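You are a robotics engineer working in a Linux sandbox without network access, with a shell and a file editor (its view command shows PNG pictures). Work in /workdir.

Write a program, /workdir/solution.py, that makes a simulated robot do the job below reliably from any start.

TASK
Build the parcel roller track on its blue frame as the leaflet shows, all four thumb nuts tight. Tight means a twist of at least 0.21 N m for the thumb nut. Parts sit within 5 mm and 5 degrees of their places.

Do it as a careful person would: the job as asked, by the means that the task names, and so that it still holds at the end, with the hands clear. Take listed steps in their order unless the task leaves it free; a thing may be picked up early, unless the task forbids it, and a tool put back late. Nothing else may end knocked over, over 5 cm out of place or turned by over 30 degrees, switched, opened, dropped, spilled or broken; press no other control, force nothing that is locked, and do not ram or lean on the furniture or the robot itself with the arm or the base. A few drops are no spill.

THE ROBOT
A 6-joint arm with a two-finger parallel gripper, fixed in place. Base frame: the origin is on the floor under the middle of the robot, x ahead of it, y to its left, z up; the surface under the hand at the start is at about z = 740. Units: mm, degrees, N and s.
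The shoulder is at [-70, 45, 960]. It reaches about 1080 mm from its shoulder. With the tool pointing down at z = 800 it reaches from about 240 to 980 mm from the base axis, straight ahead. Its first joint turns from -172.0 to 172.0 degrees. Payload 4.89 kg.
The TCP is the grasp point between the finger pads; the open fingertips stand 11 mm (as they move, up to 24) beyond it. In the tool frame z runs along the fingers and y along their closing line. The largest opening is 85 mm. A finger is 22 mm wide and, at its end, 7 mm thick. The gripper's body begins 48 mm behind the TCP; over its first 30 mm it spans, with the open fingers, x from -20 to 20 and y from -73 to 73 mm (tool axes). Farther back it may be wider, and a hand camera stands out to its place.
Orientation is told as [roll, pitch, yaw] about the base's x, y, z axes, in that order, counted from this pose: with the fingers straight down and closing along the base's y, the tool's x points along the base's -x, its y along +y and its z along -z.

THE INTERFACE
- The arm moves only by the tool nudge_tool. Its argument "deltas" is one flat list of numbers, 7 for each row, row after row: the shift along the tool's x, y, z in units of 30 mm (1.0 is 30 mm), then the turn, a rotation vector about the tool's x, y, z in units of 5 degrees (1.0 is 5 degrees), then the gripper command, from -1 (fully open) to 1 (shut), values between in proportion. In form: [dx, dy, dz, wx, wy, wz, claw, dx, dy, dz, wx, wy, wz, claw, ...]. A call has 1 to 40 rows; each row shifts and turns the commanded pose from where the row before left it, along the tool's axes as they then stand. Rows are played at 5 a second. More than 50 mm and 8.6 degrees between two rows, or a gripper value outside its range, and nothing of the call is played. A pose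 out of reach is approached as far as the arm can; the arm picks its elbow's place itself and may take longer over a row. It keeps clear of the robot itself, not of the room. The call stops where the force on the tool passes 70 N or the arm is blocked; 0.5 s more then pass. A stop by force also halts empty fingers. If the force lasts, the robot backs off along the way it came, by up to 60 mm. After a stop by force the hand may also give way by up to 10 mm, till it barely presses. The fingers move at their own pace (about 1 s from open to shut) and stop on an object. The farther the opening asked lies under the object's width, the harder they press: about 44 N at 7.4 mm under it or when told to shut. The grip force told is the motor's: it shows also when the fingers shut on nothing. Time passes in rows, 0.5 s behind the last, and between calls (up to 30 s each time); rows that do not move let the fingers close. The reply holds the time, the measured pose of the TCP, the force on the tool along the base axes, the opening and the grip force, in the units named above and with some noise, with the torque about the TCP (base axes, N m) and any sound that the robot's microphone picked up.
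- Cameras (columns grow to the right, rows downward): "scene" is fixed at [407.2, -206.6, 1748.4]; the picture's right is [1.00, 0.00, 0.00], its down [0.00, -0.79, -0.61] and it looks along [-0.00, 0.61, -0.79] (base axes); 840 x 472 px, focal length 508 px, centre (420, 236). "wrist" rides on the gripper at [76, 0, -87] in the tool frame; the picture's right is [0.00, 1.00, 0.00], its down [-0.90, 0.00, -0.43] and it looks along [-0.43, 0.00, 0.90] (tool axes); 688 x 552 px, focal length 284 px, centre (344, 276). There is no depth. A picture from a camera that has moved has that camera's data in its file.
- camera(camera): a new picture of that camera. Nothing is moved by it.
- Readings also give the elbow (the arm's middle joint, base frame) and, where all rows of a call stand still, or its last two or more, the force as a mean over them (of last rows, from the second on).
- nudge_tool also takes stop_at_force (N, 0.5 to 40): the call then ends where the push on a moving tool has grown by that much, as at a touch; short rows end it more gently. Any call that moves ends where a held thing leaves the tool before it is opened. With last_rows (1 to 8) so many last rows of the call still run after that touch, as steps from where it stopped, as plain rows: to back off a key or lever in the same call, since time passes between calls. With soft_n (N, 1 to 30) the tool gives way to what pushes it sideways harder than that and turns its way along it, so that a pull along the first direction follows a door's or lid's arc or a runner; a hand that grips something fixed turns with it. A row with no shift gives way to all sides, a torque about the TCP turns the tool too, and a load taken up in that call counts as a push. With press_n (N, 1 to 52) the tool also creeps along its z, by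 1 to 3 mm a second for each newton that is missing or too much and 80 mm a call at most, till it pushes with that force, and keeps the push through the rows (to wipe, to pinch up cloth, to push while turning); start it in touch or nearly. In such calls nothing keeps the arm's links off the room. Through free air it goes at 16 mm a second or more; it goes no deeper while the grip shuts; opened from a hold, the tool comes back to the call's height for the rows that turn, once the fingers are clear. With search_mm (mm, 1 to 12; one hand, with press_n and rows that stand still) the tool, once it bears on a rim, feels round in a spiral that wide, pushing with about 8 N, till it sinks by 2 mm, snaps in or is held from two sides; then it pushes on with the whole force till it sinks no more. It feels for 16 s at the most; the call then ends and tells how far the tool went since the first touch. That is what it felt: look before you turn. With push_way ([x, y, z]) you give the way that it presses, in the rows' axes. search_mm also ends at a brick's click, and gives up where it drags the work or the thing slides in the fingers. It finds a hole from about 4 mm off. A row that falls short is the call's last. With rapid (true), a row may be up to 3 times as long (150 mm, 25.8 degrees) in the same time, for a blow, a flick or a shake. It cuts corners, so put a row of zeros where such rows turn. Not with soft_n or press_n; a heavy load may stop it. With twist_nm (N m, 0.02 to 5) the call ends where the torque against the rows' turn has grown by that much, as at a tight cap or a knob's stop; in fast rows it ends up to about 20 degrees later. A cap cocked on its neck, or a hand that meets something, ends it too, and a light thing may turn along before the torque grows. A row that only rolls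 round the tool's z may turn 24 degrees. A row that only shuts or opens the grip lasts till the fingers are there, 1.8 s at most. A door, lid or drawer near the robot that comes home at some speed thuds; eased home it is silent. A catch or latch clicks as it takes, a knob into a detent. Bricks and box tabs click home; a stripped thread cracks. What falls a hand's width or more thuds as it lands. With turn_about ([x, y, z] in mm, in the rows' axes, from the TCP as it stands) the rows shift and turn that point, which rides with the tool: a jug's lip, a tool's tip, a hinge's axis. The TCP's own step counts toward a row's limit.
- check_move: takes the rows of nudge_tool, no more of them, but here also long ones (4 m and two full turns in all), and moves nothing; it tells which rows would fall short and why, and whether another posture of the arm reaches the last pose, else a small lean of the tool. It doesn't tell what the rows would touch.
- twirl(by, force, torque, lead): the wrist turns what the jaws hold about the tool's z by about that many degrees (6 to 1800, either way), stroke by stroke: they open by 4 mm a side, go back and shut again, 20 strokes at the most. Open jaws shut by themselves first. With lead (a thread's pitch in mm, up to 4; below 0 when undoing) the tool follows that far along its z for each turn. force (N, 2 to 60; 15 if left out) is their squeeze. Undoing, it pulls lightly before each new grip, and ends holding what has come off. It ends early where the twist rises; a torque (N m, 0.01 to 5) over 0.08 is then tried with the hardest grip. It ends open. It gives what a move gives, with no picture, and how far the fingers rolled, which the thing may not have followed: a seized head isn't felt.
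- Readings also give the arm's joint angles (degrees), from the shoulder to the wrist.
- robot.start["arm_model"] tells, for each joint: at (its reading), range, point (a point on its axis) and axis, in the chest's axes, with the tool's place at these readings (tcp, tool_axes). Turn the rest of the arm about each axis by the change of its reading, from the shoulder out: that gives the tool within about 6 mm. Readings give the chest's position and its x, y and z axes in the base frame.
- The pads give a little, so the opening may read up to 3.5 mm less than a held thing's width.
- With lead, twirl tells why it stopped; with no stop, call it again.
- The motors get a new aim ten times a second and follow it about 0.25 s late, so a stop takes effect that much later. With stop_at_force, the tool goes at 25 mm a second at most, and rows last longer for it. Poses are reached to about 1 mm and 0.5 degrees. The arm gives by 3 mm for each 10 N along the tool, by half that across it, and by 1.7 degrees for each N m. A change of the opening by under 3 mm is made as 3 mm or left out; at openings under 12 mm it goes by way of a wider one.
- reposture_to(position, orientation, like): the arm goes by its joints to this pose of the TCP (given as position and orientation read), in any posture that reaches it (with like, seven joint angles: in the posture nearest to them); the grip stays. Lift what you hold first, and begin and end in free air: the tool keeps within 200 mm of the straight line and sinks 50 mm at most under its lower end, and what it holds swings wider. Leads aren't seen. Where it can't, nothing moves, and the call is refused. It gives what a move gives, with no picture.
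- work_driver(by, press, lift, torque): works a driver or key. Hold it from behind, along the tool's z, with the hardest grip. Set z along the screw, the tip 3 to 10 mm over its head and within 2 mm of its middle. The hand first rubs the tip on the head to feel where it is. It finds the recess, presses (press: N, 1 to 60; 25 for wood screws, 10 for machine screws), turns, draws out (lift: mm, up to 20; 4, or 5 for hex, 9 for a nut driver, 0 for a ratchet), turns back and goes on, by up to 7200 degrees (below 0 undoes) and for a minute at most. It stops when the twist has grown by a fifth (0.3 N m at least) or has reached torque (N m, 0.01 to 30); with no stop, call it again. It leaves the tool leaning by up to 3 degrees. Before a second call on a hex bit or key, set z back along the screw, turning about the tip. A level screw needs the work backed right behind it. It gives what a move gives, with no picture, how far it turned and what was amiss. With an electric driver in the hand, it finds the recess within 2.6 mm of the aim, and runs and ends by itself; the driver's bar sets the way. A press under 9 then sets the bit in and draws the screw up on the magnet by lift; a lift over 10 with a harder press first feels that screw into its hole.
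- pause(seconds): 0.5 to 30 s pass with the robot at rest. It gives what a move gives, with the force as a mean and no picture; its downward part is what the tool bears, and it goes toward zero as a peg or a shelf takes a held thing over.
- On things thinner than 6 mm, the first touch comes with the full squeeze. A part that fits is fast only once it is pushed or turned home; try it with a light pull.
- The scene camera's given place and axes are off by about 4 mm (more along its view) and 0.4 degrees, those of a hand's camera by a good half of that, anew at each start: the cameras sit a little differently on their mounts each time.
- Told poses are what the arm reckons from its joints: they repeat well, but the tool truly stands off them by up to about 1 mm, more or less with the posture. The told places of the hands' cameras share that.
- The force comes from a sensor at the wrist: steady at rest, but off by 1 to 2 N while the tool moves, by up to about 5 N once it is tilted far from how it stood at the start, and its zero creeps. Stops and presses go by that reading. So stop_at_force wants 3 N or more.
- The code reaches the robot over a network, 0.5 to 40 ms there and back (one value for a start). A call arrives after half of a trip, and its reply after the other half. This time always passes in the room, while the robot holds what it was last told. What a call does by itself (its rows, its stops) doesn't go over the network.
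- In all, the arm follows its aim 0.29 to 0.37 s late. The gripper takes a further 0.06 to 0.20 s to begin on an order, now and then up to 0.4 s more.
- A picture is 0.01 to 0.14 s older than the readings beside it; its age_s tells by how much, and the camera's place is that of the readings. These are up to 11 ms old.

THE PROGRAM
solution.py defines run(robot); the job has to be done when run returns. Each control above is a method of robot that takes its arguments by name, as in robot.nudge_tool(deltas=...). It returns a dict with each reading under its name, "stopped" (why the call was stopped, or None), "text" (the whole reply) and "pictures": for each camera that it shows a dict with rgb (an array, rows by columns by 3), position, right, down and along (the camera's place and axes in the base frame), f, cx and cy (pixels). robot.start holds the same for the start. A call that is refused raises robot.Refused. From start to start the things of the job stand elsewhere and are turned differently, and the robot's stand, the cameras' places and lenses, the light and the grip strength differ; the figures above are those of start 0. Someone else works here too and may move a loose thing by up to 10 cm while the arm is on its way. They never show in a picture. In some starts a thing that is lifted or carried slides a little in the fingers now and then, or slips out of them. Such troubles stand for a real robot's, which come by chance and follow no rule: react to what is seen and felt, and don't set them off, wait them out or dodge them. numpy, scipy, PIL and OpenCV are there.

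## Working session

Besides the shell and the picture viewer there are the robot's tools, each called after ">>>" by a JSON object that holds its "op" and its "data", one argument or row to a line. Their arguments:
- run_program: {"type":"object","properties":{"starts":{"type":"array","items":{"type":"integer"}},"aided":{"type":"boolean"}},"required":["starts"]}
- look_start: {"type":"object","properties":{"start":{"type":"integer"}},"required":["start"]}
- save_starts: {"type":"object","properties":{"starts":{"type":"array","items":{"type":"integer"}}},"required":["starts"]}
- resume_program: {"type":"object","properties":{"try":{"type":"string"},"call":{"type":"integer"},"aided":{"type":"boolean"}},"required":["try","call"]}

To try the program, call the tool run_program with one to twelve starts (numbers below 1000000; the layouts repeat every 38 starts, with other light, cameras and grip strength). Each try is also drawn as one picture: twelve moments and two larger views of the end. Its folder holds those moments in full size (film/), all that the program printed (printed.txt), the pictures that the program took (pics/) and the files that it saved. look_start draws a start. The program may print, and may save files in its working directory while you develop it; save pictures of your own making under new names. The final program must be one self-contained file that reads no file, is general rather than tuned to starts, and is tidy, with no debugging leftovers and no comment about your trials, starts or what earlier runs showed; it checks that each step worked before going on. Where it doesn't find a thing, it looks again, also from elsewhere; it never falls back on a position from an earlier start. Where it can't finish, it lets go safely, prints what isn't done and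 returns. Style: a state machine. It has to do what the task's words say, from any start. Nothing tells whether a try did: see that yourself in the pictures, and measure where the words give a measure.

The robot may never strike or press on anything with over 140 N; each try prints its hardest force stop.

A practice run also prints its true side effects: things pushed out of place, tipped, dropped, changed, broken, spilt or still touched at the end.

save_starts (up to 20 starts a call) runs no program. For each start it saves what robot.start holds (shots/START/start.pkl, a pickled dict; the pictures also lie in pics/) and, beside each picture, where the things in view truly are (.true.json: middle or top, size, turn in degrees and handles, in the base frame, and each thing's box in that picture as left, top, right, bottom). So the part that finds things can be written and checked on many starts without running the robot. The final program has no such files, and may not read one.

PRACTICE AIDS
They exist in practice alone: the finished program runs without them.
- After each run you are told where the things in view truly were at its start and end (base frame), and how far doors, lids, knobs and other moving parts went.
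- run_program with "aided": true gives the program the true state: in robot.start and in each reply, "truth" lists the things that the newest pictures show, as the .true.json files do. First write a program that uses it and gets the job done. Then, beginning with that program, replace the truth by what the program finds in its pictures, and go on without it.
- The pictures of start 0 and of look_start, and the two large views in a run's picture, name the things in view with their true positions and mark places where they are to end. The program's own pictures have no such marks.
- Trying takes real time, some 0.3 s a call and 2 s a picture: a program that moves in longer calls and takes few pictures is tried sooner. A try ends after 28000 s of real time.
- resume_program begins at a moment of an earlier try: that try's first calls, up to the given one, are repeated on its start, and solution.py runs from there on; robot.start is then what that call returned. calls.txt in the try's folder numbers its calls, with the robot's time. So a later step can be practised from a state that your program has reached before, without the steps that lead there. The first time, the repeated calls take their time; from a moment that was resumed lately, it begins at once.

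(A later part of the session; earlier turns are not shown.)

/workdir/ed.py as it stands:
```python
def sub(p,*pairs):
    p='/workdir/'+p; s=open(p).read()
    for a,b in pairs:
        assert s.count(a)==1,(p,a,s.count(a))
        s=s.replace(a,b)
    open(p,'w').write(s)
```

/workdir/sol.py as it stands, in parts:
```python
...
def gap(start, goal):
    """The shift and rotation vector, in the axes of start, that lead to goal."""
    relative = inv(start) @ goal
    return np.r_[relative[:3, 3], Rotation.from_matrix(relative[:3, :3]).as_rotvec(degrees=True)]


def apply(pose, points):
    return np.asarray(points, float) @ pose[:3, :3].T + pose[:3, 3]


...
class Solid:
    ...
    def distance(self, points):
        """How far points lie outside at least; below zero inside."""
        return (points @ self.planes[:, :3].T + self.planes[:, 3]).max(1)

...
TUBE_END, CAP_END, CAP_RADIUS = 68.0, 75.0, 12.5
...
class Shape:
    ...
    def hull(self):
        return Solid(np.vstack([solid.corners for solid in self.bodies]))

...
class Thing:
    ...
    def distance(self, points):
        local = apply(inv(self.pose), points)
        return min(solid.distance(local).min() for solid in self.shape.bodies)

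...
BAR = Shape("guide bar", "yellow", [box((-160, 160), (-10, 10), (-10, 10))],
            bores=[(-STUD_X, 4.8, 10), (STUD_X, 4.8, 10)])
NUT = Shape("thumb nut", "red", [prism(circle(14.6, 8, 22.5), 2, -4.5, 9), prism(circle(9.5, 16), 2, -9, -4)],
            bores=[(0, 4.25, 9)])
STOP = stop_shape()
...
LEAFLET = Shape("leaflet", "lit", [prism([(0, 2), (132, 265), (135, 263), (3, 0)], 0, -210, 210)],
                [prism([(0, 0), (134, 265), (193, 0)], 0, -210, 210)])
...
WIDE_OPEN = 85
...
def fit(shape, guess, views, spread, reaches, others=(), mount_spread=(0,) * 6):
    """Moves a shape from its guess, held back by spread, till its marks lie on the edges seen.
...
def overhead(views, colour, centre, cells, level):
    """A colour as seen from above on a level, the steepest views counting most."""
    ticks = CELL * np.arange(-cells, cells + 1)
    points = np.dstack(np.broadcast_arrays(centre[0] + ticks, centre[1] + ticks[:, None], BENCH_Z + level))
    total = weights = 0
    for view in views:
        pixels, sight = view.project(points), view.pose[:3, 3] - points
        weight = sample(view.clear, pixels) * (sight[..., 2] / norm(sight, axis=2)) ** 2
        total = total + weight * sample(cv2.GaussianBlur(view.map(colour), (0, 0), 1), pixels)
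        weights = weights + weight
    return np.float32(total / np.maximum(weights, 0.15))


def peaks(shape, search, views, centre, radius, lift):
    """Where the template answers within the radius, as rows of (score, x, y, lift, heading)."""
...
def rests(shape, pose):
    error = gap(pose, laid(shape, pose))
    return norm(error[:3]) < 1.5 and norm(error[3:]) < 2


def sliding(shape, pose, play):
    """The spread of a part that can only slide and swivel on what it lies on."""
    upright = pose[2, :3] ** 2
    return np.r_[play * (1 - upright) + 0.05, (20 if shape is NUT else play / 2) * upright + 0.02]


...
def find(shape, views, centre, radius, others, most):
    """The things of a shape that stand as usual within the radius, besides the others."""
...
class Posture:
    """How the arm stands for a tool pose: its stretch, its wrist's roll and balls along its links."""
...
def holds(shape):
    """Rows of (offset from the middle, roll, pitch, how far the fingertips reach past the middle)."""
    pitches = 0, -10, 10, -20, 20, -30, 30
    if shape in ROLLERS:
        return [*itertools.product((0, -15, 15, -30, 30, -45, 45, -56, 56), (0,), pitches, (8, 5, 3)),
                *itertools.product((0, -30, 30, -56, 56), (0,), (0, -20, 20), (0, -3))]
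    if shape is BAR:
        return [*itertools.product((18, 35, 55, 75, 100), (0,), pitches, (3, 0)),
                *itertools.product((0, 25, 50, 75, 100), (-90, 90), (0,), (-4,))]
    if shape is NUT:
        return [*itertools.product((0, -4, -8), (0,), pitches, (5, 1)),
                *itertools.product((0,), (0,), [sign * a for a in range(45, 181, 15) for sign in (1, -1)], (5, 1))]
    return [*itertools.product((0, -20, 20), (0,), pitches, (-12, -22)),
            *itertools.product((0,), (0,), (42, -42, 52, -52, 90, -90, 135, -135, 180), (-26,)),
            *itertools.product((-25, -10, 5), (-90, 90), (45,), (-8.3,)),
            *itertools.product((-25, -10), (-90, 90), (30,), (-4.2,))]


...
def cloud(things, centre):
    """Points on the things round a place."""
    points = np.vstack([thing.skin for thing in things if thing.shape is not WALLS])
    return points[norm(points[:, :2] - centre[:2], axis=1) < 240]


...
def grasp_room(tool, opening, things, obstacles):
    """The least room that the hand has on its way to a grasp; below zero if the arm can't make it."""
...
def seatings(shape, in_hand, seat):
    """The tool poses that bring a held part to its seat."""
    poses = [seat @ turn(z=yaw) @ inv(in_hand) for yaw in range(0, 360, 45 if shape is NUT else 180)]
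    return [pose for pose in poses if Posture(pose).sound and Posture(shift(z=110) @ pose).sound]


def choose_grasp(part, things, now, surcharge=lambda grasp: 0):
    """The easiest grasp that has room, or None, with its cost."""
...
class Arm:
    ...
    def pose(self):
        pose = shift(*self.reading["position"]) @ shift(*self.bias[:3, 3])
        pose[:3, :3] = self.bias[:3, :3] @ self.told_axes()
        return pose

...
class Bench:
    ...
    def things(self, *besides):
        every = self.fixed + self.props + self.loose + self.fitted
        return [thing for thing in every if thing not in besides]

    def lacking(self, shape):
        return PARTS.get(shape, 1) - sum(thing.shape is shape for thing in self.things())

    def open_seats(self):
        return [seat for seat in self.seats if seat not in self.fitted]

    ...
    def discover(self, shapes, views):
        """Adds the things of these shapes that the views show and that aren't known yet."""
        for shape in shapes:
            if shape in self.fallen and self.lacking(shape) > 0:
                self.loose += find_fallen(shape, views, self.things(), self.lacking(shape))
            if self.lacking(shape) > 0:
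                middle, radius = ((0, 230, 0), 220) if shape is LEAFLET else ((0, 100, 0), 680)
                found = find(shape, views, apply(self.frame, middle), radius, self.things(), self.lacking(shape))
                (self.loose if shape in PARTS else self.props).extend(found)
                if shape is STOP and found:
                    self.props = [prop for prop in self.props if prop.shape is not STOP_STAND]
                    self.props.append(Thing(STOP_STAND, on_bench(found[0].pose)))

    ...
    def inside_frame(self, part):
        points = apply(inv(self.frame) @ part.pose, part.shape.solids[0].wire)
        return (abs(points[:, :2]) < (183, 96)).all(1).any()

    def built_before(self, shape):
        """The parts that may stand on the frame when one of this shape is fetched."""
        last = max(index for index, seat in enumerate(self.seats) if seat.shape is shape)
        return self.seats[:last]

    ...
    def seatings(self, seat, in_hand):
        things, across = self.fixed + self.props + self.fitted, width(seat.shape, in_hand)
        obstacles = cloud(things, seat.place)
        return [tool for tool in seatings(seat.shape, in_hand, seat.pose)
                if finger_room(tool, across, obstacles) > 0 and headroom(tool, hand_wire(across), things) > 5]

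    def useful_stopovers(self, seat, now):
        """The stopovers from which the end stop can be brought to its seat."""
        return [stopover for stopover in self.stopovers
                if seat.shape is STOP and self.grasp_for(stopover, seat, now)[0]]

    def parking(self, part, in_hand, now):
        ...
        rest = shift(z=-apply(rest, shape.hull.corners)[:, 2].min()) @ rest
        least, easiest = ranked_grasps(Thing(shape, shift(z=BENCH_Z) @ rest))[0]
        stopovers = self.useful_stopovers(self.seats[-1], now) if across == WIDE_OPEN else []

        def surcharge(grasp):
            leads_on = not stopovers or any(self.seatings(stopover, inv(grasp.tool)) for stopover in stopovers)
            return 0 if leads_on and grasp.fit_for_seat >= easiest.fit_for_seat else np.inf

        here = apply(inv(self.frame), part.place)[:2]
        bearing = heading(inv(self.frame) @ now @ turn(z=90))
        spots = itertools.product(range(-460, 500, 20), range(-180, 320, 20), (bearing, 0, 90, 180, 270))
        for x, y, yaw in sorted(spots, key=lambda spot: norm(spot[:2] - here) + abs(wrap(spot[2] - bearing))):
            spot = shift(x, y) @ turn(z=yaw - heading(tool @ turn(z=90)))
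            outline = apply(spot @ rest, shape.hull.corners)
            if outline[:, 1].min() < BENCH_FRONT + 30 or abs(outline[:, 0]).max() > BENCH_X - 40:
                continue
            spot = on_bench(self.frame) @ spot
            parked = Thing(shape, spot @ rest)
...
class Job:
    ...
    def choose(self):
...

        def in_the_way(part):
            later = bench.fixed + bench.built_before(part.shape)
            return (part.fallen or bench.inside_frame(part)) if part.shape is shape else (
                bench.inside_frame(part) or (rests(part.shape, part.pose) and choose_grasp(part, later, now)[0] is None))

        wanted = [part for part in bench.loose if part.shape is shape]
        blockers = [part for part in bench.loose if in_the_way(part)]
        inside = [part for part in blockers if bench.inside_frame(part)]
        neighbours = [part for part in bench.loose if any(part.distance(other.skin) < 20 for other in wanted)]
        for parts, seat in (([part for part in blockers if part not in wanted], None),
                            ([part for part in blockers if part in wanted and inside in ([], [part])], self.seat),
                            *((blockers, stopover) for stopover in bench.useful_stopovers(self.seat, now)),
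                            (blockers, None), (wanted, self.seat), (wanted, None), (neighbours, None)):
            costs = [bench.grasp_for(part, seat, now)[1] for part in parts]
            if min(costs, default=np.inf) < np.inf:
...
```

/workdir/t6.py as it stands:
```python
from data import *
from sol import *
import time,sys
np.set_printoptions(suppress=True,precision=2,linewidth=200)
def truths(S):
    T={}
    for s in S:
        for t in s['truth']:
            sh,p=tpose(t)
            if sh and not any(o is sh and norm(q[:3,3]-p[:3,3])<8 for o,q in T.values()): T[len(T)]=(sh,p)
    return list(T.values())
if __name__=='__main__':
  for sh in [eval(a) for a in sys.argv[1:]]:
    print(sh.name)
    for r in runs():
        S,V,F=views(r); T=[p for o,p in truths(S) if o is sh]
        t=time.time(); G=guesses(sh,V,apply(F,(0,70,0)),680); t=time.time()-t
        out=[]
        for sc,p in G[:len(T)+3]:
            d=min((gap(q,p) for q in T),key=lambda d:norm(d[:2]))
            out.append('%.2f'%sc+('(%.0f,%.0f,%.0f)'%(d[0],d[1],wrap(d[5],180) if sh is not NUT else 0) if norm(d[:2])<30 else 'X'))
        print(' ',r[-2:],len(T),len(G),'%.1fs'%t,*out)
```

```bash
cd /workdir; awk 'length>110 {print FILENAME": "FNR": "$0}' src/*.py; cat > lint.py <<'E'
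import ast,sys,re,collections
src=open('sol.py').read(); t=ast.parse(src)
words=collections.Counter(re.findall(r'[A-Za-z_]\w*',src))
for n in ast.walk(t):
    names=[]
    if isinstance(n,(ast.FunctionDef,ast.ClassDef)): names=[n.name]
    elif isinstance(n,ast.Name) and isinstance(n.ctx,ast.Store): names=[n.id]
    elif isinstance(n,ast.Attribute) and isinstance(n.ctx,ast.Store): names=[n.attr]
    elif isinstance(n,ast.alias): names=[n.asname or n.name]
    elif isinstance(n,ast.arg): names=[n.arg]
    for x in names:
        if words[x]<2: print('unused',x,getattr(n,'lineno',''))
for f in ast.walk(t):
    if isinstance(f,ast.FunctionDef):
        st={n.id for n in ast.walk(f) if isinstance(n,ast.Name) and isinstance(n.ctx,ast.Store)}|{a.arg for a in f.args.args}
        ld={n.id for n in ast.walk(f) if isinstance(n,ast.Name) and isinstance(n.ctx,ast.Load)}
        for x in st-ld-{'_','self'}: print('local unused',f.name,x)
E
python3 lint.py; python3 t11.py 2>&1 | grep -v "^[0-9]* n14" | head -50
```

```text
src/d_fit.py: 52:         rim = (facing * np.sign(CAP_END - end * eye[0]) > 0.35) & (abs(facing) < 0.9) & (np.arange(48) % 2 == 0)
src/e_search.py: 137:             rows += [row for view in views for row in peaks(shape, search, [view], view.pose[:2, 3], 380, lift)
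src/f_plan.py: 147:                 *itertools.product((0,), (0,), [sign * a for a in range(45, 181, 15) for sign in (1, -1)], (5, 1))]
src/f_plan.py: 169:         exact = {NUT: pitch == offset == 0, BAR: offset < 60 and abs(pitch + roll) <= 20, STOP: True}.get(shape, depth > 0)
src/h_bench.py: 56:         return next((seat for seat in self.open_seats() if seat.shape is part.shape is NUT and part.pose[2, 2] > 0.99
src/h_bench.py: 66:                 found = find(shape, views, apply(self.frame, middle), radius, self.things(), self.lacking(shape))
src/h_bench.py: 92:                 result = fit(part.shape, part.pose, [view], sliding(part.shape, part.pose, 2), (4, 2), self.things(part))
src/h_bench.py: 114:             failures = sum(norm(offset[:3, 3]) < 20 and abs(offset.diagonal()).min() > 0.99 for offset in offsets)
src/h_bench.py: 147:             leads_on = not stopovers or any(self.seatings(stopover, inv(grasp.tool)) for stopover in stopovers)
src/h_bench.py: 161:             if (all(thing.shape.hull.distance(apply(inv(thing.pose), points)).min() > 18 for thing in keep_off)
src/h_bench.py: 162:                     and grasp_room(spot @ tool, min(across + 10, WIDE_OPEN), others, cloud(others, parked.place)) > 3
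src/i_job.py: 195:                 bench.inside_frame(part) or (rests(part.shape, part.pose) and choose_grasp(part, later, now)[0] is None))
src/i_job.py: 202:                             ([part for part in blockers if part in wanted and inside in ([], [part])], self.seat),
src/i_job.py: 288:         tool = min(options, key=lambda option: abs(Posture(option).roll - now) / 2 + abs(Posture(option).roll - best))
     guide bar [199. -23.] cost 44.6 False off -100 tilt 0 room 10.8 swing 15
     thumb nut [ 83. -68.] cost 27.3 False off 19 tilt 30 room 2.4 swing 31
     guide bar [186.  -9.] cost 53.8 False off -108 tilt 20 room 2.6 swing -22
     guide bar [207.  -7.] cost 24.1 True off -51 tilt 10 room 1.8 swing -23
     guide bar [208. -31.] cost 44.6 False off -100 tilt 0 room 11.7 swing 17
     thumb nut [481. -81.] cost 2.3 False off 3 tilt 10 room 7.9 swing -103
     thumb nut [484. -68.] cost 12.5 False off 11 tilt 30 room 12.0 swing -102
     thumb nut [439.  23.] cost 1.2 False off 3 tilt 10 room 12.0 swing -103
     thumb nut [ 428. -162.] cost 5.8 False off 3 tilt 10 room 12.0 swing -105
     thumb nut [ 339. -199.] cost 3.0 False off 3 tilt 10 room 12.0 swing -104
     guide bar [291. -11.] cost 6.7 True off -25 tilt 20 room 3.6 swing 12
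     guide bar [209. -35.] cost 44.5 False off -100 tilt 0 room 10.9 swing -22
     brake roller [-384.  267.] cost 9.0 True off -19 tilt 19 room 12.0 swing 21
     thumb nut [148. -12.] cost 3.3 False off 4 tilt 0 room 5.1 swing -16
     thumb nut [ 68. -55.] cost 1.1 False off 3 tilt 10 room 5.1 swing 27
     guide bar [209. -40.] cost 8.4 True off -35 tilt 0 room 3.4 swing -85
     thumb nut [ 364. -176.] cost 6.8 False off 3 tilt 10 room 12.0 swing -106
     thumb nut [426. -97.] cost 1.3 False off 3 tilt 10 room 12.0 swing -103
     thumb nut [419. -81.] cost 2.1 False off 3 tilt 10 room 12.0 swing -103
     thumb nut [343. 210.] cost 1.2 False off -3 tilt 10 room 12.0 swing -88
     thumb nut [340. -83.] cost 1.1 False off 3 tilt 10 room 12.0 swing -101
     thumb nut [ 472. -185.] cost 17.6 False off 11 tilt 30 room 12.0 swing -106
     steel roller [-302.  206.] cost 9.4 True off 12 tilt 27 room 12.0 swing 69
     steel roller [-301.  293.] cost 7.2 True off -4 tilt 19 room 12.0 swing 62
     thumb nut [ 116. -110.] cost 18.2 False off 4 tilt 0 room 1.1 swing 28
25 n13 swings 1..80
     guide bar [204. -14.] cost 45.7 False off -104 tilt 10 room 5.0 swing 7
     steel roller [-309.  275.] cost 15.5 True off -25 tilt 31 room 12.0 swing -31
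     thumb nut [ 88. -63.] cost 4.2 False off 7 tilt 10 room 3.6 swing -11
     brake roller [-378.  276.] cost 14.2 False off 0 tilt 30 room 12.0 swing 26
     thumb nut [126. -62.] cost 4.0 False off 7 tilt 10 room 3.9 swing -3
     thumb nut [146. -19.] cost 3.4 False off 4 tilt 0 room 5.1 swing -17
     thumb nut [ 13. -55.] cost 1.2 False off 3 tilt 10 room 3.8 swing -56
     thumb nut [384. 257.] cost 1.2 False off -3 tilt 10 room 12.0 swing 14
     steel roller [-353.  239.] cost 11.8 True off -34 tilt 19 room 12.0 swing 27
```

```bash
cd /workdir; python3 - <<'E'
from ed import sub
sub('src/d_fit.py',('''        rim = (facing * np.sign(CAP_END - end * eye[0]) > 0.35) & (abs(facing) < 0.9) & (np.arange(48) % 2 == 0)
''','''        rim = (facing * np.sign(CAP_END - end * eye[0]) > 0.35) & (abs(facing) < 0.9)
        rim[1::2] = False
'''))
sub('src/e_search.py',('''            rows += [row for view in views for row in peaks(shape, search, [view], view.pose[:2, 3], 380, lift)
                     if norm(row[1:3] - centre[:2]) < radius]
''','''            for view in views:
                rows += [row for row in peaks(shape, search, [view], view.pose[:2, 3], 380, lift)
                         if norm(row[1:3] - centre[:2]) < radius]
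'''))
sub('src/f_plan.py',('''        return [*itertools.product((0, -4, -8), (0,), pitches, (5, 1)),
                *itertools.product((0,), (0,), [sign * a for a in range(45, 181, 15) for sign in (1, -1)], (5, 1))]
''','''        overturned = [sign * pitch for pitch in range(45, 181, 15) for sign in (1, -1)]
        return [*itertools.product((0, -4, -8), (0,), pitches, (5, 1)),
                *itertools.product((0,), (0,), overturned, (5, 1))]
'''),('''        exact = {NUT: pitch == offset == 0, BAR: offset < 60 and abs(pitch + roll) <= 20, STOP: True}.get(shape, depth > 0)
''','''        exact = {NUT: pitch == offset == 0, BAR: offset < 60 and abs(pitch + roll) <= 20,
                 STOP: True}.get(shape, depth > 0)
'''))
sub('src/h_bench.py',('''        return next((seat for seat in self.open_seats() if seat.shape is part.shape is NUT and part.pose[2, 2] > 0.99
                     and (abs(gap(seat.pose, part.pose)[:3]) < (3, 3, 12)).all()), None)
''','''        if part.shape is NUT and part.pose[2, 2] > 0.99:
            for seat in self.open_seats():
                if seat.shape is NUT and (abs(gap(seat.pose, part.pose)[:3]) < (3, 3, 12)).all():
                    return seat
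        return None
'''),('''            if self.lacking(shape) > 0:
                middle, radius = ((0, 230, 0), 220) if shape is LEAFLET else ((0, 100, 0), 680)
                found = find(shape, views, apply(self.frame, middle), radius, self.things(), self.lacking(shape))
''','''            if (lacking := self.lacking(shape)) > 0:
                middle, radius = ((0, 230, 0), 220) if shape is LEAFLET else ((0, 100, 0), 680)
                found = find(shape, views, apply(self.frame, middle), radius, self.things(), lacking)
'''),('''                result = fit(part.shape, part.pose, [view], sliding(part.shape, part.pose, 2), (4, 2), self.things(part))
''','''                play = sliding(part.shape, part.pose, 2)
                result = fit(part.shape, part.pose, [view], play, (4, 2), self.things(part))
'''),('''            failures = sum(norm(offset[:3, 3]) < 20 and abs(offset.diagonal()).min() > 0.99 for offset in offsets)
''','''            failures = sum(norm(offset[:3, 3]) < 20 and abs(offset.diagonal()).min() > 0.99
                           for offset in offsets)
'''),('''            leads_on = not stopovers or any(self.seatings(stopover, inv(grasp.tool)) for stopover in stopovers)
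''','''            leads_on = not stopovers or any(self.seatings(seat, inv(grasp.tool)) for seat in stopovers)
'''),('''            if (all(thing.shape.hull.distance(apply(inv(thing.pose), points)).min() > 18 for thing in keep_off)
                    and grasp_room(spot @ tool, min(across + 10, WIDE_OPEN), others, cloud(others, parked.place)) > 3
''','''            clearances = (thing.shape.hull.distance(apply(inv(thing.pose), points)) for thing in keep_off)
            if (all(clearance.min() > 18 for clearance in clearances)
                    and grasp_room(spot @ tool, opening, others, cloud(others, parked.place)) > 3
'''),('''        here = apply(inv(self.frame), part.place)[:2]
''','''        here, opening = apply(inv(self.frame), part.place)[:2], min(across + 10, WIDE_OPEN)
'''))
sub('src/i_job.py',('''        def in_the_way(part):
            later = bench.fixed + bench.built_before(part.shape)
            return (part.fallen or bench.inside_frame(part)) if part.shape is shape else (
                bench.inside_frame(part) or (rests(part.shape, part.pose) and choose_grasp(part, later, now)[0] is None))

        wanted = [part for part in bench.loose if part.shape is shape]
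        blockers = [part for part in bench.loose if in_the_way(part)]
        inside = [part for part in blockers if bench.inside_frame(part)]
        neighbours = [part for part in bench.loose if any(part.distance(other.skin) < 20 for other in wanted)]
        for parts, seat in (([part for part in blockers if part not in wanted], None),
                            ([part for part in blockers if part in wanted and inside in ([], [part])], self.seat),
                            *((blockers, stopover) for stopover in bench.useful_stopovers(self.seat, now)),
                            (blockers, None), (wanted, self.seat), (wanted, None), (neighbours, None)):
''','''        def walled_in_later(part):
            later = bench.fixed + bench.built_before(part.shape)
            return rests(part.shape, part.pose) and choose_grasp(part, later, now)[0] is None

        wanted = [part for part in bench.loose if part.shape is shape]
        inside = [part for part in bench.loose if bench.inside_frame(part)]
        blockers = [part for part in bench.loose
                    if part in inside or (part.fallen if part in wanted else walled_in_later(part))]
        urgent = [part for part in blockers if part in wanted and inside in ([], [part])]
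        neighbours = [part for part in bench.loose if any(part.distance(other.skin) < 20 for other in wanted)]
        for parts, seat in (([part for part in blockers if part not in wanted], None), (urgent, self.seat),
                            *((blockers, stopover) for stopover in bench.useful_stopovers(self.seat, now)),
                            (blockers, None), (wanted, self.seat), (wanted, None), (neighbours, None)):
'''),('''        tool = min(options, key=lambda option: abs(Posture(option).roll - now) / 2 + abs(Posture(option).roll - best))
''','''        rolls = np.array([Posture(option).roll for option in options])
        tool = options[np.argmin(abs(rolls - now) / 2 + abs(rolls - best))]
'''))
open('mk.sh','w').write('''cd /workdir; python3 - <<'X'
import glob,re
s=''.join(open(f).read() for f in sorted(glob.glob('src/[a-z]_*.py')))
s=re.sub(r'\\n{4,}','\\n\\n\\n',s)
s=re.sub(r'(\\n    [^\\n]*)\\n\\n(# ----------)',r'\\1\\n\\n\\n\\2',s)
open('sol.py','w').write(s)
X
''')
E
sh mk.sh; awk 'length>110' sol.py; grep -n -B3 -A2 "^# -----" sol.py | cut -c1-100; cat mkdev.py; python3 mkdev.py; python3 -c "import solution"
```

```text
17-from scipy.spatial import ConvexHull
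18-from scipy.spatial.transform import Rotation
19-
20:# ------------------------------------------------------------------------------------ geometry
21-
22-
--
121-    return Solid(list(itertools.product(xs, ys, zs)))
122-
123-
124:# ------------------------------------------------------------------------------------ the kit
125-# The frame's axes start on the bench under its middle; x runs toward the end stop's pocket.
126-# A part's axes start at its middle; the fingers close along its y and come down its z.
--
249-# An end stop that lay flat is first stood on end in its pocket, where it can be gripped anew.
250-STOPOVERS = [shift(POCKET_X, 0, POCKET_FLOOR + 50) @ turn(z=90) @ turn(y=pitch) for pitch in (90
251-
252:# ------------------------------------------------------------------------------------ the hand
253-
254-WIDE_OPEN = 85
--
282-    return shift(x, y, z) @ turn(z=yaw) @ HAND_DOWN @ turn(y=pitch)
283-
284-
285:# ------------------------------------------------------------------------------------ pictures
286-
287-
--
384-    "bore": lambda u, v, light: np.log(light) / 0.5,
385-}
386-
387:# ------------------------------------------------------------------------------------ model fit
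388-# A shape is fitted to pictures by its marks: points on its edges, each with the direction in th
389-# picture in which its colour should end.
--
537-    return Fit(guess @ step(state), step(state[6:]), len(errors), share, agreement)
538-
539-
540:# ------------------------------------------------------------------------------------ search
541-# Pictures are laid flat on a level over the bench. A template scores each place and heading fro
542-# mean(colour, length, width, x, y), the share of a colour in a rectangle of the shape's own axe
--
808-    return [replace(thing, fallen=True) for thing in accept(shape, results, others)[:most]]
809-
810-
811:# ------------------------------------------------------------------------------------ planning
812-
813-SHOULDER = np.array([60.0, 0.0, 960.0])
--
1040-    return best, least
1041-
1042-
1043:# ------------------------------------------------------------------------------------ the arm
1044-
1045-
--
1141-        self.play([self.aim])
1142-
1143-
1144:# ------------------------------------------------------------------------------------ the benc
1145-
1146-
--
1312-        raise Mishap(f"there is no free place for the {shape.name}")
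1313-
1314-
1315:# ------------------------------------------------------------------------------------ the job
1316-# Views are hand poses in the frame's axes: x, y, z, yaw, pitch.
1317-
# usage: mkdev.py [run_dir call_number [state]]  -> solution.py with logging (and a restored state for resume_program)
import sys,glob,pickle,re,os
os.system('sh /workdir/mk.sh')
src=open('/workdir/sol.py').read(); res=None
states=sorted(set(re.findall(r'return self\.(\w+)\b(?!\()(?![.\[])',src)+re.findall(r'else self\.(\w+)\n',src)+['find_frame','recover','finish']))
job=src[src.index('class Job'):]
states=[s for s in states if f'def {s}(self):' in job]
if len(sys.argv)>2:
    L=pickle.load(open(glob.glob(f'/workdir/runs/{sys.argv[1]}*/states.pkl')[0],'rb'))
    n,name,s=[e for e in L if e[0]==int(sys.argv[2])][-1]
    res=(n,sys.argv[3] if len(sys.argv)>3 else name,pickle.dumps(s))
extra=open('/workdir/dev_extra.py').read() if os.path.exists('/workdir/dev_extra.py') else ''
open('/workdir/solution.py','w').write(src+'\n'+extra+f'\n_STATES={states!r}\n_RESUME={res!r}\n'+open('/workdir/dev_tail.py').read())
print(states,res and res[:2])
['approach', 'calibrate', 'carry', 'check', 'choose', 'find_frame', 'finish', 'lift', 'park', 'recover', 'set_in', 'start_thread', 'survey', 'take', 'tighten'] None
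```

>>> {"op": "run_program", "data": {
  "starts": [190,191,192,193,194,195,196,197,198,199,200,201],
  "aided": false
}}

```text
start 190: the program ran to its end; ended at 1285 s after 383 calls; force stops 0; side effects: none; picture: runs/036_start190/film.png
truly, at the start (base frame, mm): steel roller middle [241.0, 912.0, 754.0], turned -146.0 degrees; steel roller middle [34.0, 635.0, 763.0], turned 56.0 degrees; steel roller middle [260.0, 378.0, 754.0], turned -136.0 degrees; brake roller middle [141.0, 793.0, 763.0], turned 56.0 degrees; steel roller middle [61.0, 674.0, 763.0], turned 56.0 degrees; steel roller middle [114.0, 754.0, 763.0], turned 56.0 degrees; brake roller middle [7.0, 595.0, 763.0], turned 56.0 degrees; guide bar middle [495.0, 315.0, 750.0], turned 48.0 degrees; guide bar middle [516.0, 257.0, 750.0], turned 48.0 degrees; end stop middle [699.0, 293.0, 790.0], turned -62.0 degrees; thumb nut middle [381.0, 365.0, 749.0], turned 93.0 degrees; thumb nut middle [784.0, 240.0, 749.0], turned -128.0 degrees; thumb nut middle [425.0, 414.0, 749.0], turned 143.0 degrees; thumb nut middle [546.0, 117.0, 749.0], turned -139.0 degrees; slotted block middle [699.0, 293.0, 755.0], turned -62.0 degrees
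truly, at the end (base frame, mm): steel roller middle [429.0, 405.0, 775.0], turned 135.0 degrees; steel roller middle [266.0, 568.0, 775.0], turned -45.0 degrees; steel roller middle [299.0, 535.0, 775.0], turned -45.0 degrees; brake roller middle [461.0, 373.0, 775.0], turned -45.0 degrees; steel roller middle [332.0, 503.0, 775.0], turned -45.0 degrees; steel roller middle [397.0, 438.0, 775.0], turned -45.0 degrees; brake roller middle [364.0, 470.0, 775.0], turned -45.0 degrees; guide bar middle [302.0, 408.0, 795.0], turned 135.0 degrees; guide bar middle [427.0, 533.0, 795.0], turned 135.0 degrees; end stop middle [487.0, 346.0, 794.0], turned -45.0 degrees; thumb nut middle [383.0, 327.0, 814.0], turned 86.0 degrees; thumb nut middle [508.0, 451.0, 814.0], turned -90.0 degrees; thumb nut middle [221.0, 489.0, 814.0], turned -179.0 degrees; thumb nut middle [345.0, 614.0, 814.0], turned -178.0 degrees; leaflet middle [611.0, 677.0, 873.0], turned -40.0 degrees; slotted block middle [699.0, 294.0, 755.0], turned -62.0 degrees
The track is built and its four thumb nuts are tight.
END sim 1285s real 1590s cpu 108 calls 383 pics 110

start 191: the program ran to its end; ended at 1296 s after 392 calls; force stops 0; side effects: none; picture: runs/036_start191/film.png
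truly, at the start (base frame, mm): steel roller middle [674.0, 550.0, 763.0], turned 0.0 degrees; steel roller middle [434.0, 550.0, 763.0], turned 0.0 degrees; steel roller middle [530.0, 550.0, 763.0], turned 0.0 degrees; brake roller middle [626.0, 550.0, 763.0], turned 0.0 degrees; steel roller middle [482.0, 550.0, 763.0], turned 0.0 degrees; steel roller middle [801.0, 578.0, 754.0], turned -19.0 degrees; brake roller middle [344.0, 480.0, 754.0], turned -180.0 degrees; guide bar middle [525.0, 29.0, 750.0], turned -1.0 degrees; guide bar middle [545.0, -249.0, 750.0], turned -176.0 degrees; end stop middle [508.0, -155.0, 790.0], turned -80.0 degrees; thumb nut middle [474.0, -22.0, 749.0], turned 102.0 degrees; thumb nut middle [374.0, 154.0, 749.0], turned -16.0 degrees; thumb nut middle [670.0, -43.0, 749.0], turned 158.0 degrees; thumb nut middle [397.0, -178.0, 749.0], turned -105.0 degrees; leaflet middle [839.0, 151.0, 873.0], turned -96.0 degrees
truly, at the end (base frame, mm): steel roller middle [540.0, 179.0, 775.0], turned -90.0 degrees; steel roller middle [541.0, 363.0, 775.0], turned -90.0 degrees; steel roller middle [540.0, 271.0, 775.0], turned -90.0 degrees; brake roller middle [541.0, 225.0, 775.0], turned 90.0 degrees; steel roller middle [540.0, 317.0, 775.0], turned -90.0 degrees; steel roller middle [539.0, 133.0, 775.0], turned -90.0 degrees; brake roller middle [541.0, 87.0, 775.0], turned 90.0 degrees; guide bar middle [452.0, 225.0, 795.0], turned 90.0 degrees; guide bar middle [629.0, 225.0, 795.0], turned -90.0 degrees; end stop middle [539.0, 51.0, 794.0], turned 90.0 degrees; thumb nut middle [452.0, 110.0, 814.0], turned 138.0 degrees; thumb nut middle [628.0, 340.0, 814.0], turned -48.0 degrees; thumb nut middle [452.0, 340.0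, 814.0], turned 177.0 degrees; thumb nut middle [628.0, 110.0, 814.0], turned 44.0 degrees; leaflet middle [839.0, 151.0, 873.0], turned -96.0 degrees; roller cradle middle [530.0, 550.0, 754.0], turned 0.0 degrees
lift: stopped in row 8: the held thing left the tool; the commanded pose is now th
The track is built and its four thumb nuts are tight.
END sim 1296s real 1609s cpu 131 calls 392 pics 122

start 192: the simulator could not run this start; take another

start 193: the program ran to its end; ended at 1251 s after 391 calls; force stops 0; side effects: none; picture: runs/036_start193/film.png
truly, at the start (base frame, mm): steel roller middle [294.0, 913.0, 754.0], turned 10.0 degrees; steel roller middle [55.0, 674.0, 763.0], turned 48.0 degrees; steel roller middle [119.0, 745.0, 763.0], turned 48.0 degrees; brake roller middle [420.0, 707.0, 754.0], turned -144.0 degrees; steel roller middle [192.0, 501.0, 754.0], turned -146.0 degrees; steel roller middle [151.0, 780.0, 763.0], turned 48.0 degrees; brake roller middle [23.0, 638.0, 763.0], turned 48.0 degrees; guide bar middle [531.0, 333.0, 750.0], turned -137.0 degrees; guide bar middle [597.0, 311.0, 750.0], turned 38.0 degrees; end stop middle [686.0, 261.0, 790.0], turned -23.0 degrees; thumb nut middle [407.0, 315.0, 749.0], turned 0.0 degrees; thumb nut middle [329.0, 379.0, 749.0], turned -73.0 degrees; thumb nut middle [559.0, 140.0, 749.0], turned 130.0 degrees; thumb nut middle [697.0, 85.0, 749.0], turned 62.0 degrees
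truly, at the end (base frame, mm): steel roller middle [465.0, 441.0, 775.0], turned -45.0 degrees; steel roller middle [302.0, 604.0, 775.0], turned -45.0 degrees; steel roller middle [335.0, 571.0, 775.0], turned -45.0 degrees; brake roller middle [497.0, 408.0, 775.0], turned 135.0 degrees; steel roller middle [432.0, 473.0, 775.0], turned 135.0 degrees; steel roller middle [367.0, 539.0, 775.0], turned -45.0 degrees; brake roller middle [400.0, 505.0, 775.0], turned -45.0 degrees; guide bar middle [337.0, 443.0, 795.0], turned -45.0 degrees; guide bar middle [463.0, 568.0, 795.0], turned 135.0 degrees; end stop middle [522.0, 382.0, 794.0], turned 135.0 degrees; thumb nut middle [419.0, 362.0, 814.0], turned -4.0 degrees; thumb nut middle [256.0, 525.0, 814.0], turned -48.0 degrees; thumb nut middle [543.0, 486.0, 814.0], turned 176.0 degrees; thumb nut middle [380.0, 649.0, 814.0], turned 42.0 degrees; leaflet middle [650.0, 719.0, 873.0], turned -38.0 degrees; roller cradle middle [119.0, 745.0, 754.0], turned 48.0 degrees
carry: stopped in row 7: the held thing left the tool; the commanded pose is now t
approach: the guide bar isn't where it was
The track is built and its four thumb nuts are tight.
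END sim 1251s real 1538s cpu 132 calls 391 pics 126

start 194: the simulator could not run this start; take another

start 195: the program ran to its end; ended at 1178 s after 361 calls; force stops 0; side effects: none; picture: runs/036_start195/film.png
truly, at the start (base frame, mm): steel roller middle [857.0, -311.0, 754.0], turned 150.0 degrees; steel roller middle [561.0, -48.0, 763.0], turned -36.0 degrees; steel roller middle [639.0, -104.0, 763.0], turned -36.0 degrees; brake roller middle [717.0, -160.0, 763.0], turned -36.0 degrees; steel roller middle [409.0, -312.0, 754.0], turned 146.0 degrees; steel roller middle [678.0, -132.0, 763.0], turned -36.0 degrees; brake roller middle [522.0, -20.0, 763.0], turned -36.0 degrees; guide bar middle [233.0, -507.0, 750.0], turned -53.0 degrees; guide bar middle [191.0, -556.0, 750.0], turned -45.0 degrees; end stop middle [88.0, -607.0, 790.0], turned -137.0 degrees; thumb nut middle [165.0, -682.0, 749.0], turned 127.0 degrees; thumb nut middle [238.0, -704.0, 749.0], turned 156.0 degrees; thumb nut middle [-3.0, -645.0, 749.0], turned -177.0 degrees; thumb nut middle [256.0, -297.0, 749.0], turned 170.0 degrees; roller cradle middle [639.0, -104.0, 754.0], turned -36.0 degrees
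truly, at the end (base frame, mm): steel roller middle [367.0, -397.0, 775.0], turned 45.0 degrees; steel roller middle [497.0, -267.0, 775.0], turned -135.0 degrees; steel roller middle [465.0, -299.0, 775.0], turned -135.0 degrees; brake roller middle [400.0, -365.0, 775.0], turned -135.0 degrees; steel roller middle [334.0, -429.0, 775.0], turned 45.0 degrees; steel roller middle [432.0, -332.0, 775.0], turned -135.0 degrees; brake roller middle [302.0, -462.0, 775.0], turned -135.0 degrees; guide bar middle [337.0, -302.0, 795.0], turned 45.0 degrees; guide bar middle [462.0, -428.0, 795.0], turned 45.0 degrees; end stop middle [276.0, -487.0, 794.0], turned -135.0 degrees; thumb nut middle [543.0, -345.0, 814.0], turned -87.0 degrees; thumb nut middle [380.0, -508.0, 814.0], turned -91.0 degrees; thumb nut middle [256.0, -383.0, 814.0], turned -51.0 degrees; thumb nut middle [419.0, -221.0, 814.0], turned -133.0 degrees; leaflet middle [533.0, -648.0, 873.0], turned -138.0 degrees; roller cradle middle [639.0, -104.0, 754.0], turned -36.0 degrees
The track is built and its four thumb nuts are tight.
END sim 1178s real 1484s cpu 100 calls 361 pics 105

start 196: the program ran to its end; ended at 1204 s after 362 calls; force stops 0; side effects: none; picture: runs/036_start196/film.png
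truly, at the start (base frame, mm): steel roller middle [279.0, 925.0, 754.0], turned 78.0 degrees; steel roller middle [84.0, 632.0, 763.0], turned 43.0 degrees; steel roller middle [154.0, 698.0, 763.0], turned 43.0 degrees; brake roller middle [432.0, 468.0, 754.0], turned -105.0 degrees; steel roller middle [119.0, 665.0, 763.0], turned 43.0 degrees; steel roller middle [188.0, 730.0, 763.0], turned 43.0 degrees; brake roller middle [49.0, 599.0, 763.0], turned 43.0 degrees; guide bar middle [567.0, 322.0, 750.0], turned 46.0 degrees; guide bar middle [598.0, 293.0, 750.0], turned 45.0 degrees; end stop middle [727.0, 301.0, 790.0], turned -37.0 degrees; thumb nut middle [364.0, 266.0, 749.0], turned 19.0 degrees; thumb nut middle [855.0, 301.0, 749.0], turned 4.0 degrees; thumb nut middle [263.0, 436.0, 749.0], turned 20.0 degrees; thumb nut middle [566.0, 162.0, 749.0], turned 57.0 degrees; slotted block middle [727.0, 301.0, 755.0], turned -37.0 degrees
truly, at the end (base frame, mm): steel roller middle [465.0, 440.0, 775.0], turned 135.0 degrees; steel roller middle [302.0, 603.0, 775.0], turned -45.0 degrees; steel roller middle [368.0, 539.0, 775.0], turned -45.0 degrees; brake roller middle [400.0, 506.0, 775.0], turned 135.0 degrees; steel roller middle [334.0, 570.0, 775.0], turned -45.0 degrees; steel roller middle [431.0, 473.0, 775.0], turned -45.0 degrees; brake roller middle [497.0, 408.0, 775.0], turned -45.0 degrees; guide bar middle [463.0, 568.0, 795.0], turned 135.0 degrees; guide bar middle [337.0, 443.0, 795.0], turned 135.0 degrees; end stop middle [522.0, 382.0, 794.0], turned -45.0 degrees; thumb nut middle [543.0, 486.0, 814.0], turned 46.0 degrees; thumb nut middle [380.0, 649.0, 814.0], turned -46.0 degrees; thumb nut middle [419.0,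 362.0, 814.0], turned -1.0 degrees; thumb nut middle [256.0, 525.0, 814.0], turned -134.0 degrees; leaflet middle [665.0, 659.0, 873.0], turned -44.0 degrees; roller cradle middle [154.0, 698.0, 754.0], turned 43.0 degrees
approach: the guide bar isn't where it was
The track is built and its four thumb nuts are tight.
END sim 1204s real 1529s cpu 100 calls 362 pics 114

start 197: the program ran to its end; ended at 1362 s after 433 calls; force stops 0; side effects: none; picture: runs/036_start197/film.png
truly, at the start (base frame, mm): steel roller middle [723.0, -361.0, 757.0], turned 17.0 degrees; steel roller middle [529.0, -108.0, 763.0], turned -55.0 degrees; steel roller middle [584.0, -187.0, 763.0], turned -55.0 degrees; brake roller middle [639.0, -265.0, 763.0], turned -55.0 degrees; steel roller middle [557.0, -148.0, 763.0], turned -55.0 degrees; steel roller middle [304.0, -245.0, 754.0], turned 163.0 degrees; brake roller middle [502.0, -69.0, 763.0], turned -55.0 degrees; guide bar middle [164.0, -598.0, 750.0], turned -30.0 degrees; guide bar middle [347.0, -448.0, 750.0], turned 39.0 degrees; end stop middle [201.0, -817.0, 790.0], turned -154.0 degrees; thumb nut middle [-89.0, -707.0, 749.0], turned -108.0 degrees; thumb nut middle [83.0, -784.0, 749.0], turned 158.0 degrees; thumb nut middle [216.0, -481.0, 749.0], turned 160.0 degrees; thumb nut middle [5.0, -745.0, 749.0], turned 35.0 degrees; roller cradle middle [584.0, -187.0, 754.0], turned -55.0 degrees
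truly, at the end (base frame, mm): steel roller middle [394.0, -370.0, 775.0], turned 45.0 degrees; steel roller middle [427.0, -337.0, 775.0], turned -135.0 degrees; steel roller middle [297.0, -468.0, 775.0], turned -135.0 degrees; brake roller middle [231.0, -532.0, 775.0], turned -135.0 degrees; steel roller middle [361.0, -403.0, 775.0], turned -135.0 degrees; steel roller middle [264.0, -501.0, 775.0], turned -135.0 degrees; brake roller middle [329.0, -435.0, 775.0], turned -135.0 degrees; guide bar middle [391.0, -497.0, 795.0], turned -135.0 degrees; guide bar middle [267.0, -372.0, 795.0], turned -135.0 degrees; end stop middle [205.0, -558.0, 794.0], turned 45.0 degrees; thumb nut middle [185.0, -454.0, 814.0], turned 0.0 degrees; thumb nut middle [472.0, -416.0, 814.0], turned -136.0 degrees; thumb nut middle [310.0, -578.0, 814.0], turned 84.0 degrees; thumb nut middle [348.0, -291.0, 814.0], turned 85.0 degrees; leaflet middle [520.0, -667.0, 873.0], turned -128.0 degrees; roller cradle middle [584.0, -187.0, 754.0], turned -55.0 degrees
lift: stopped in row 8: the held thing left the tool; the commanded pose is now th
The track is built and its four thumb nuts are tight.
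END sim 1362s real 1646s cpu 141 calls 433 pics 131

start 198: the simulator could not run this start; take another

start 199: the simulator could not run this start; take another

start 200: the program did not end by itself; ended at 43 s after 27 calls; force stops 0; side effects: none; picture: runs/036_start200/film.png
truly, at the start (base frame, mm): steel roller middle [314.0, 765.0, 759.0], turned -36.0 degrees; steel roller middle [114.0, 634.0, 763.0], turned 41.0 degrees; steel roller middle [160.0, 410.0, 754.0], turned -126.0 degrees; brake roller middle [264.0, 820.0, 759.0], turned 132.0 degrees; steel roller middle [150.0, 665.0, 763.0], turned 41.0 degrees; steel roller middle [298.0, 447.0, 754.0], turned -172.0 degrees; brake roller middle [78.0, 602.0, 763.0], turned 41.0 degrees; guide bar middle [542.0, 231.0, 750.0], turned 48.0 degrees; guide bar middle [562.0, 187.0, 750.0], turned 45.0 degrees; end stop middle [601.0, 124.0, 790.0], turned -50.0 degrees; thumb nut middle [376.0, 148.0, 749.0], turned 146.0 degrees; thumb nut middle [539.0, 12.0, 749.0], turned 145.0 degrees; thumb nut middle [675.0, 61.0, 749.0], turned -158.0 degrees; thumb nut middle [509.0, 61.0, 749.0], turned 41.0 degrees; roller cradle middle [186.0, 696.0, 754.0], turned 41.0 degrees
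truly, at the end (base frame, mm): steel roller middle [314.0, 765.0, 759.0], turned -36.0 degrees; steel roller middle [114.0, 634.0, 763.0], turned 41.0 degrees; steel roller middle [160.0, 410.0, 754.0], turned -126.0 degrees; brake roller middle [264.0, 820.0, 759.0], turned 132.0 degrees; steel roller middle [150.0, 665.0, 763.0], turned 41.0 degrees; steel roller middle [298.0, 447.0, 754.0], turned -172.0 degrees; brake roller middle [78.0, 602.0, 763.0], turned 41.0 degrees; guide bar middle [542.0, 231.0, 750.0], turned 48.0 degrees; guide bar middle [562.0, 187.0, 750.0], turned 45.0 degrees; end stop middle [601.0, 124.0, 790.0], turned -50.0 degrees; thumb nut middle [376.0, 148.0, 749.0], turned 146.0 degrees; thumb nut middle [539.0, 12.0, 749.0], turned 145.0 degrees; thumb nut middle [675.0, 61.0, 749.0], turned -158.0 degrees; thumb nut middle [509.0, 61.0, 749.0], turned 41.0 degrees; slotted block middle [601.0, 124.0, 755.0], turned -50.0 degrees

start 201: the program ran to its end; ended at 1383 s after 480 calls; force stops 0; side effects: none; picture: runs/036_start201/film.png
truly, at the start (base frame, mm): steel roller middle [849.0, 541.0, 754.0], turned 54.0 degrees; steel roller middle [473.0, 521.0, 763.0], turned -6.0 degrees; steel roller middle [568.0, 511.0, 763.0], turned -6.0 degrees; brake roller middle [663.0, 500.0, 763.0], turned -6.0 degrees; steel roller middle [521.0, 516.0, 763.0], turned -6.0 degrees; steel roller middle [616.0, 505.0, 763.0], turned -6.0 degrees; brake roller middle [426.0, 526.0, 763.0], turned -6.0 degrees; guide bar middle [557.0, -32.0, 750.0], turned -8.0 degrees; guide bar middle [561.0, -110.0, 750.0], turned -1.0 degrees; end stop middle [626.0, -199.0, 790.0], turned -97.0 degrees; thumb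 nut middle [631.0, 217.0, 749.0], turned 69.0 degrees; thumb nut middle [634.0, 138.0, 749.0], turned 154.0 degrees; thumb nut middle [525.0, -202.0, 749.0], turned 164.0 degrees; thumb nut middle [410.0, 100.0, 749.0], turned -10.0 degrees; roller cradle middle [568.0, 511.0, 754.0], turned -6.0 degrees
truly, at the end (base frame, mm): steel roller middle [591.0, 83.0, 775.0], turned 90.0 degrees; steel roller middle [590.0, 313.0, 775.0], turned -90.0 degrees; steel roller middle [590.0, 267.0, 775.0], turned -90.0 degrees; brake roller middle [591.0, 37.0, 775.0], turned -90.0 degrees; steel roller middle [590.0, 129.0, 775.0], turned -90.0 degrees; steel roller middle [590.0, 221.0, 775.0], turned -90.0 degrees; brake roller middle [590.0, 175.0, 775.0], turned -90.0 degrees; guide bar middle [502.0, 175.0, 795.0], turned 90.0 degrees; guide bar middle [678.0, 175.0, 795.0], turned 90.0 degrees; end stop middle [589.0, 0.0, 794.0], turned 90.0 degrees; thumb nut middle [502.0, 290.0, 814.0], turned 88.0 degrees; thumb nut middle [502.0, 60.0, 814.0], turned -179.0 degrees; thumb nut middle [678.0, 290.0, 814.0], turned -178.0 degrees; thumb nut middle [678.0, 60.0, 814.0], turned 92.0 degrees; leaflet middle [899.0, 181.0, 873.0], turned -98.0 degrees; roller cradle middle [568.0, 511.0, 754.0], turned -6.0 degrees
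carry: stopped in row 4: the held thing left the tool; the commanded pose is now t
lift: stopped in row 8: the held thing left the tool; the commanded pose is now th
carry: stopped in row 5: the held thing left the tool; the commanded pose is now t
The track is built and its four thumb nuts are tight.
END sim 1383s real 1632s cpu 144 calls 480 pics 149
```

```bash
cd /workdir; ls -la runs/036_start200 runs/036_start19[2489] 2>&1 | head -40; cat runs/036_start200/printed.txt; tail -5 runs/036_start200/calls.txt | cut -c1-200; ls runs/036_start200/pics | tail -4; free -m; nproc; cat /sys/fs/cgroup/memory.max /sys/fs/cgroup/memory.events /sys/fs/cgroup/memory.peak 2>&1; df -h /workdir /tmp | cat; du -sh runs
```

```text
runs/036_start192:
total 100
drwxr-xr-x  4 agent agent  4096 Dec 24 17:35 .
drwxr-xr-x 96 agent agent  4096 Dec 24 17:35 ..
drwxr-xr-x  2 agent agent  4096 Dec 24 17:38 .link
drwxr-xr-x  2 agent agent  4096 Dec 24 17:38 pics
-rw-r--r--  1 agent agent     0 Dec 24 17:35 printed.txt
-rw-r--r--  1 agent agent 84313 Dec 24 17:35 solution.py

runs/036_start194:
total 100
drwxr-xr-x  4 agent agent  4096 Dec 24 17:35 .
drwxr-xr-x 96 agent agent  4096 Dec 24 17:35 ..
drwxr-xr-x  2 agent agent  4096 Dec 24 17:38 .link
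drwxr-xr-x  2 agent agent  4096 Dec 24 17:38 pics
-rw-r--r--  1 agent agent     0 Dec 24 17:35 printed.txt
-rw-r--r--  1 agent agent 84313 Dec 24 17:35 solution.py

runs/036_start198:
total 100
drwxr-xr-x  4 agent agent  4096 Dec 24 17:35 .
drwxr-xr-x 96 agent agent  4096 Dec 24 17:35 ..
drwxr-xr-x  2 agent agent  4096 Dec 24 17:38 .link
drwxr-xr-x  2 agent agent  4096 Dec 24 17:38 pics
-rw-r--r--  1 agent agent     0 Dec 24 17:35 printed.txt
-rw-r--r--  1 agent agent 84313 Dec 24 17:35 solution.py

runs/036_start199:
total 100
drwxr-xr-x  4 agent agent  4096 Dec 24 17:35 .
drwxr-xr-x 96 agent agent  4096 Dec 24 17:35 ..
drwxr-xr-x  2 agent agent  4096 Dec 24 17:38 .link
drwxr-xr-x  2 agent agent  4096 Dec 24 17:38 pics
-rw-r--r--  1 agent agent     0 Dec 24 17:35 printed.txt
-rw-r--r--  1 agent agent 84313 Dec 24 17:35 solution.py

runs/036_start200:
total 1136
drwxr-xr-x  4 agent agent    4096 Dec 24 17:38 .
drwxr-xr-x 96 agent agent    4096 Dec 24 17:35 ..
23 37.3 s camera
24 40.2 s nudge_tool
25 40.2 s camera
26 42.5 s nudge_tool
27 42.5 s camera
029_wrist.json
029_wrist.png
032_wrist.json
032_wrist.png
               total        used        free      shared  buff/cache   available
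Mem:            3984         381        3566          13         269        3603
Swap:              0           0           0
2
cat: /sys/fs/cgroup/memory.max: No such file or directory
cat: /sys/fs/cgroup/memory.events: No such file or directory
cat: /sys/fs/cgroup/memory.peak: No such file or directory
Filesystem      Size  Used Avail Use% Mounted on
/dev/vda        252G  6.4G   75G   8% /
/dev/vda        252G  6.4G   75G   8% /
4.8G	runs
```

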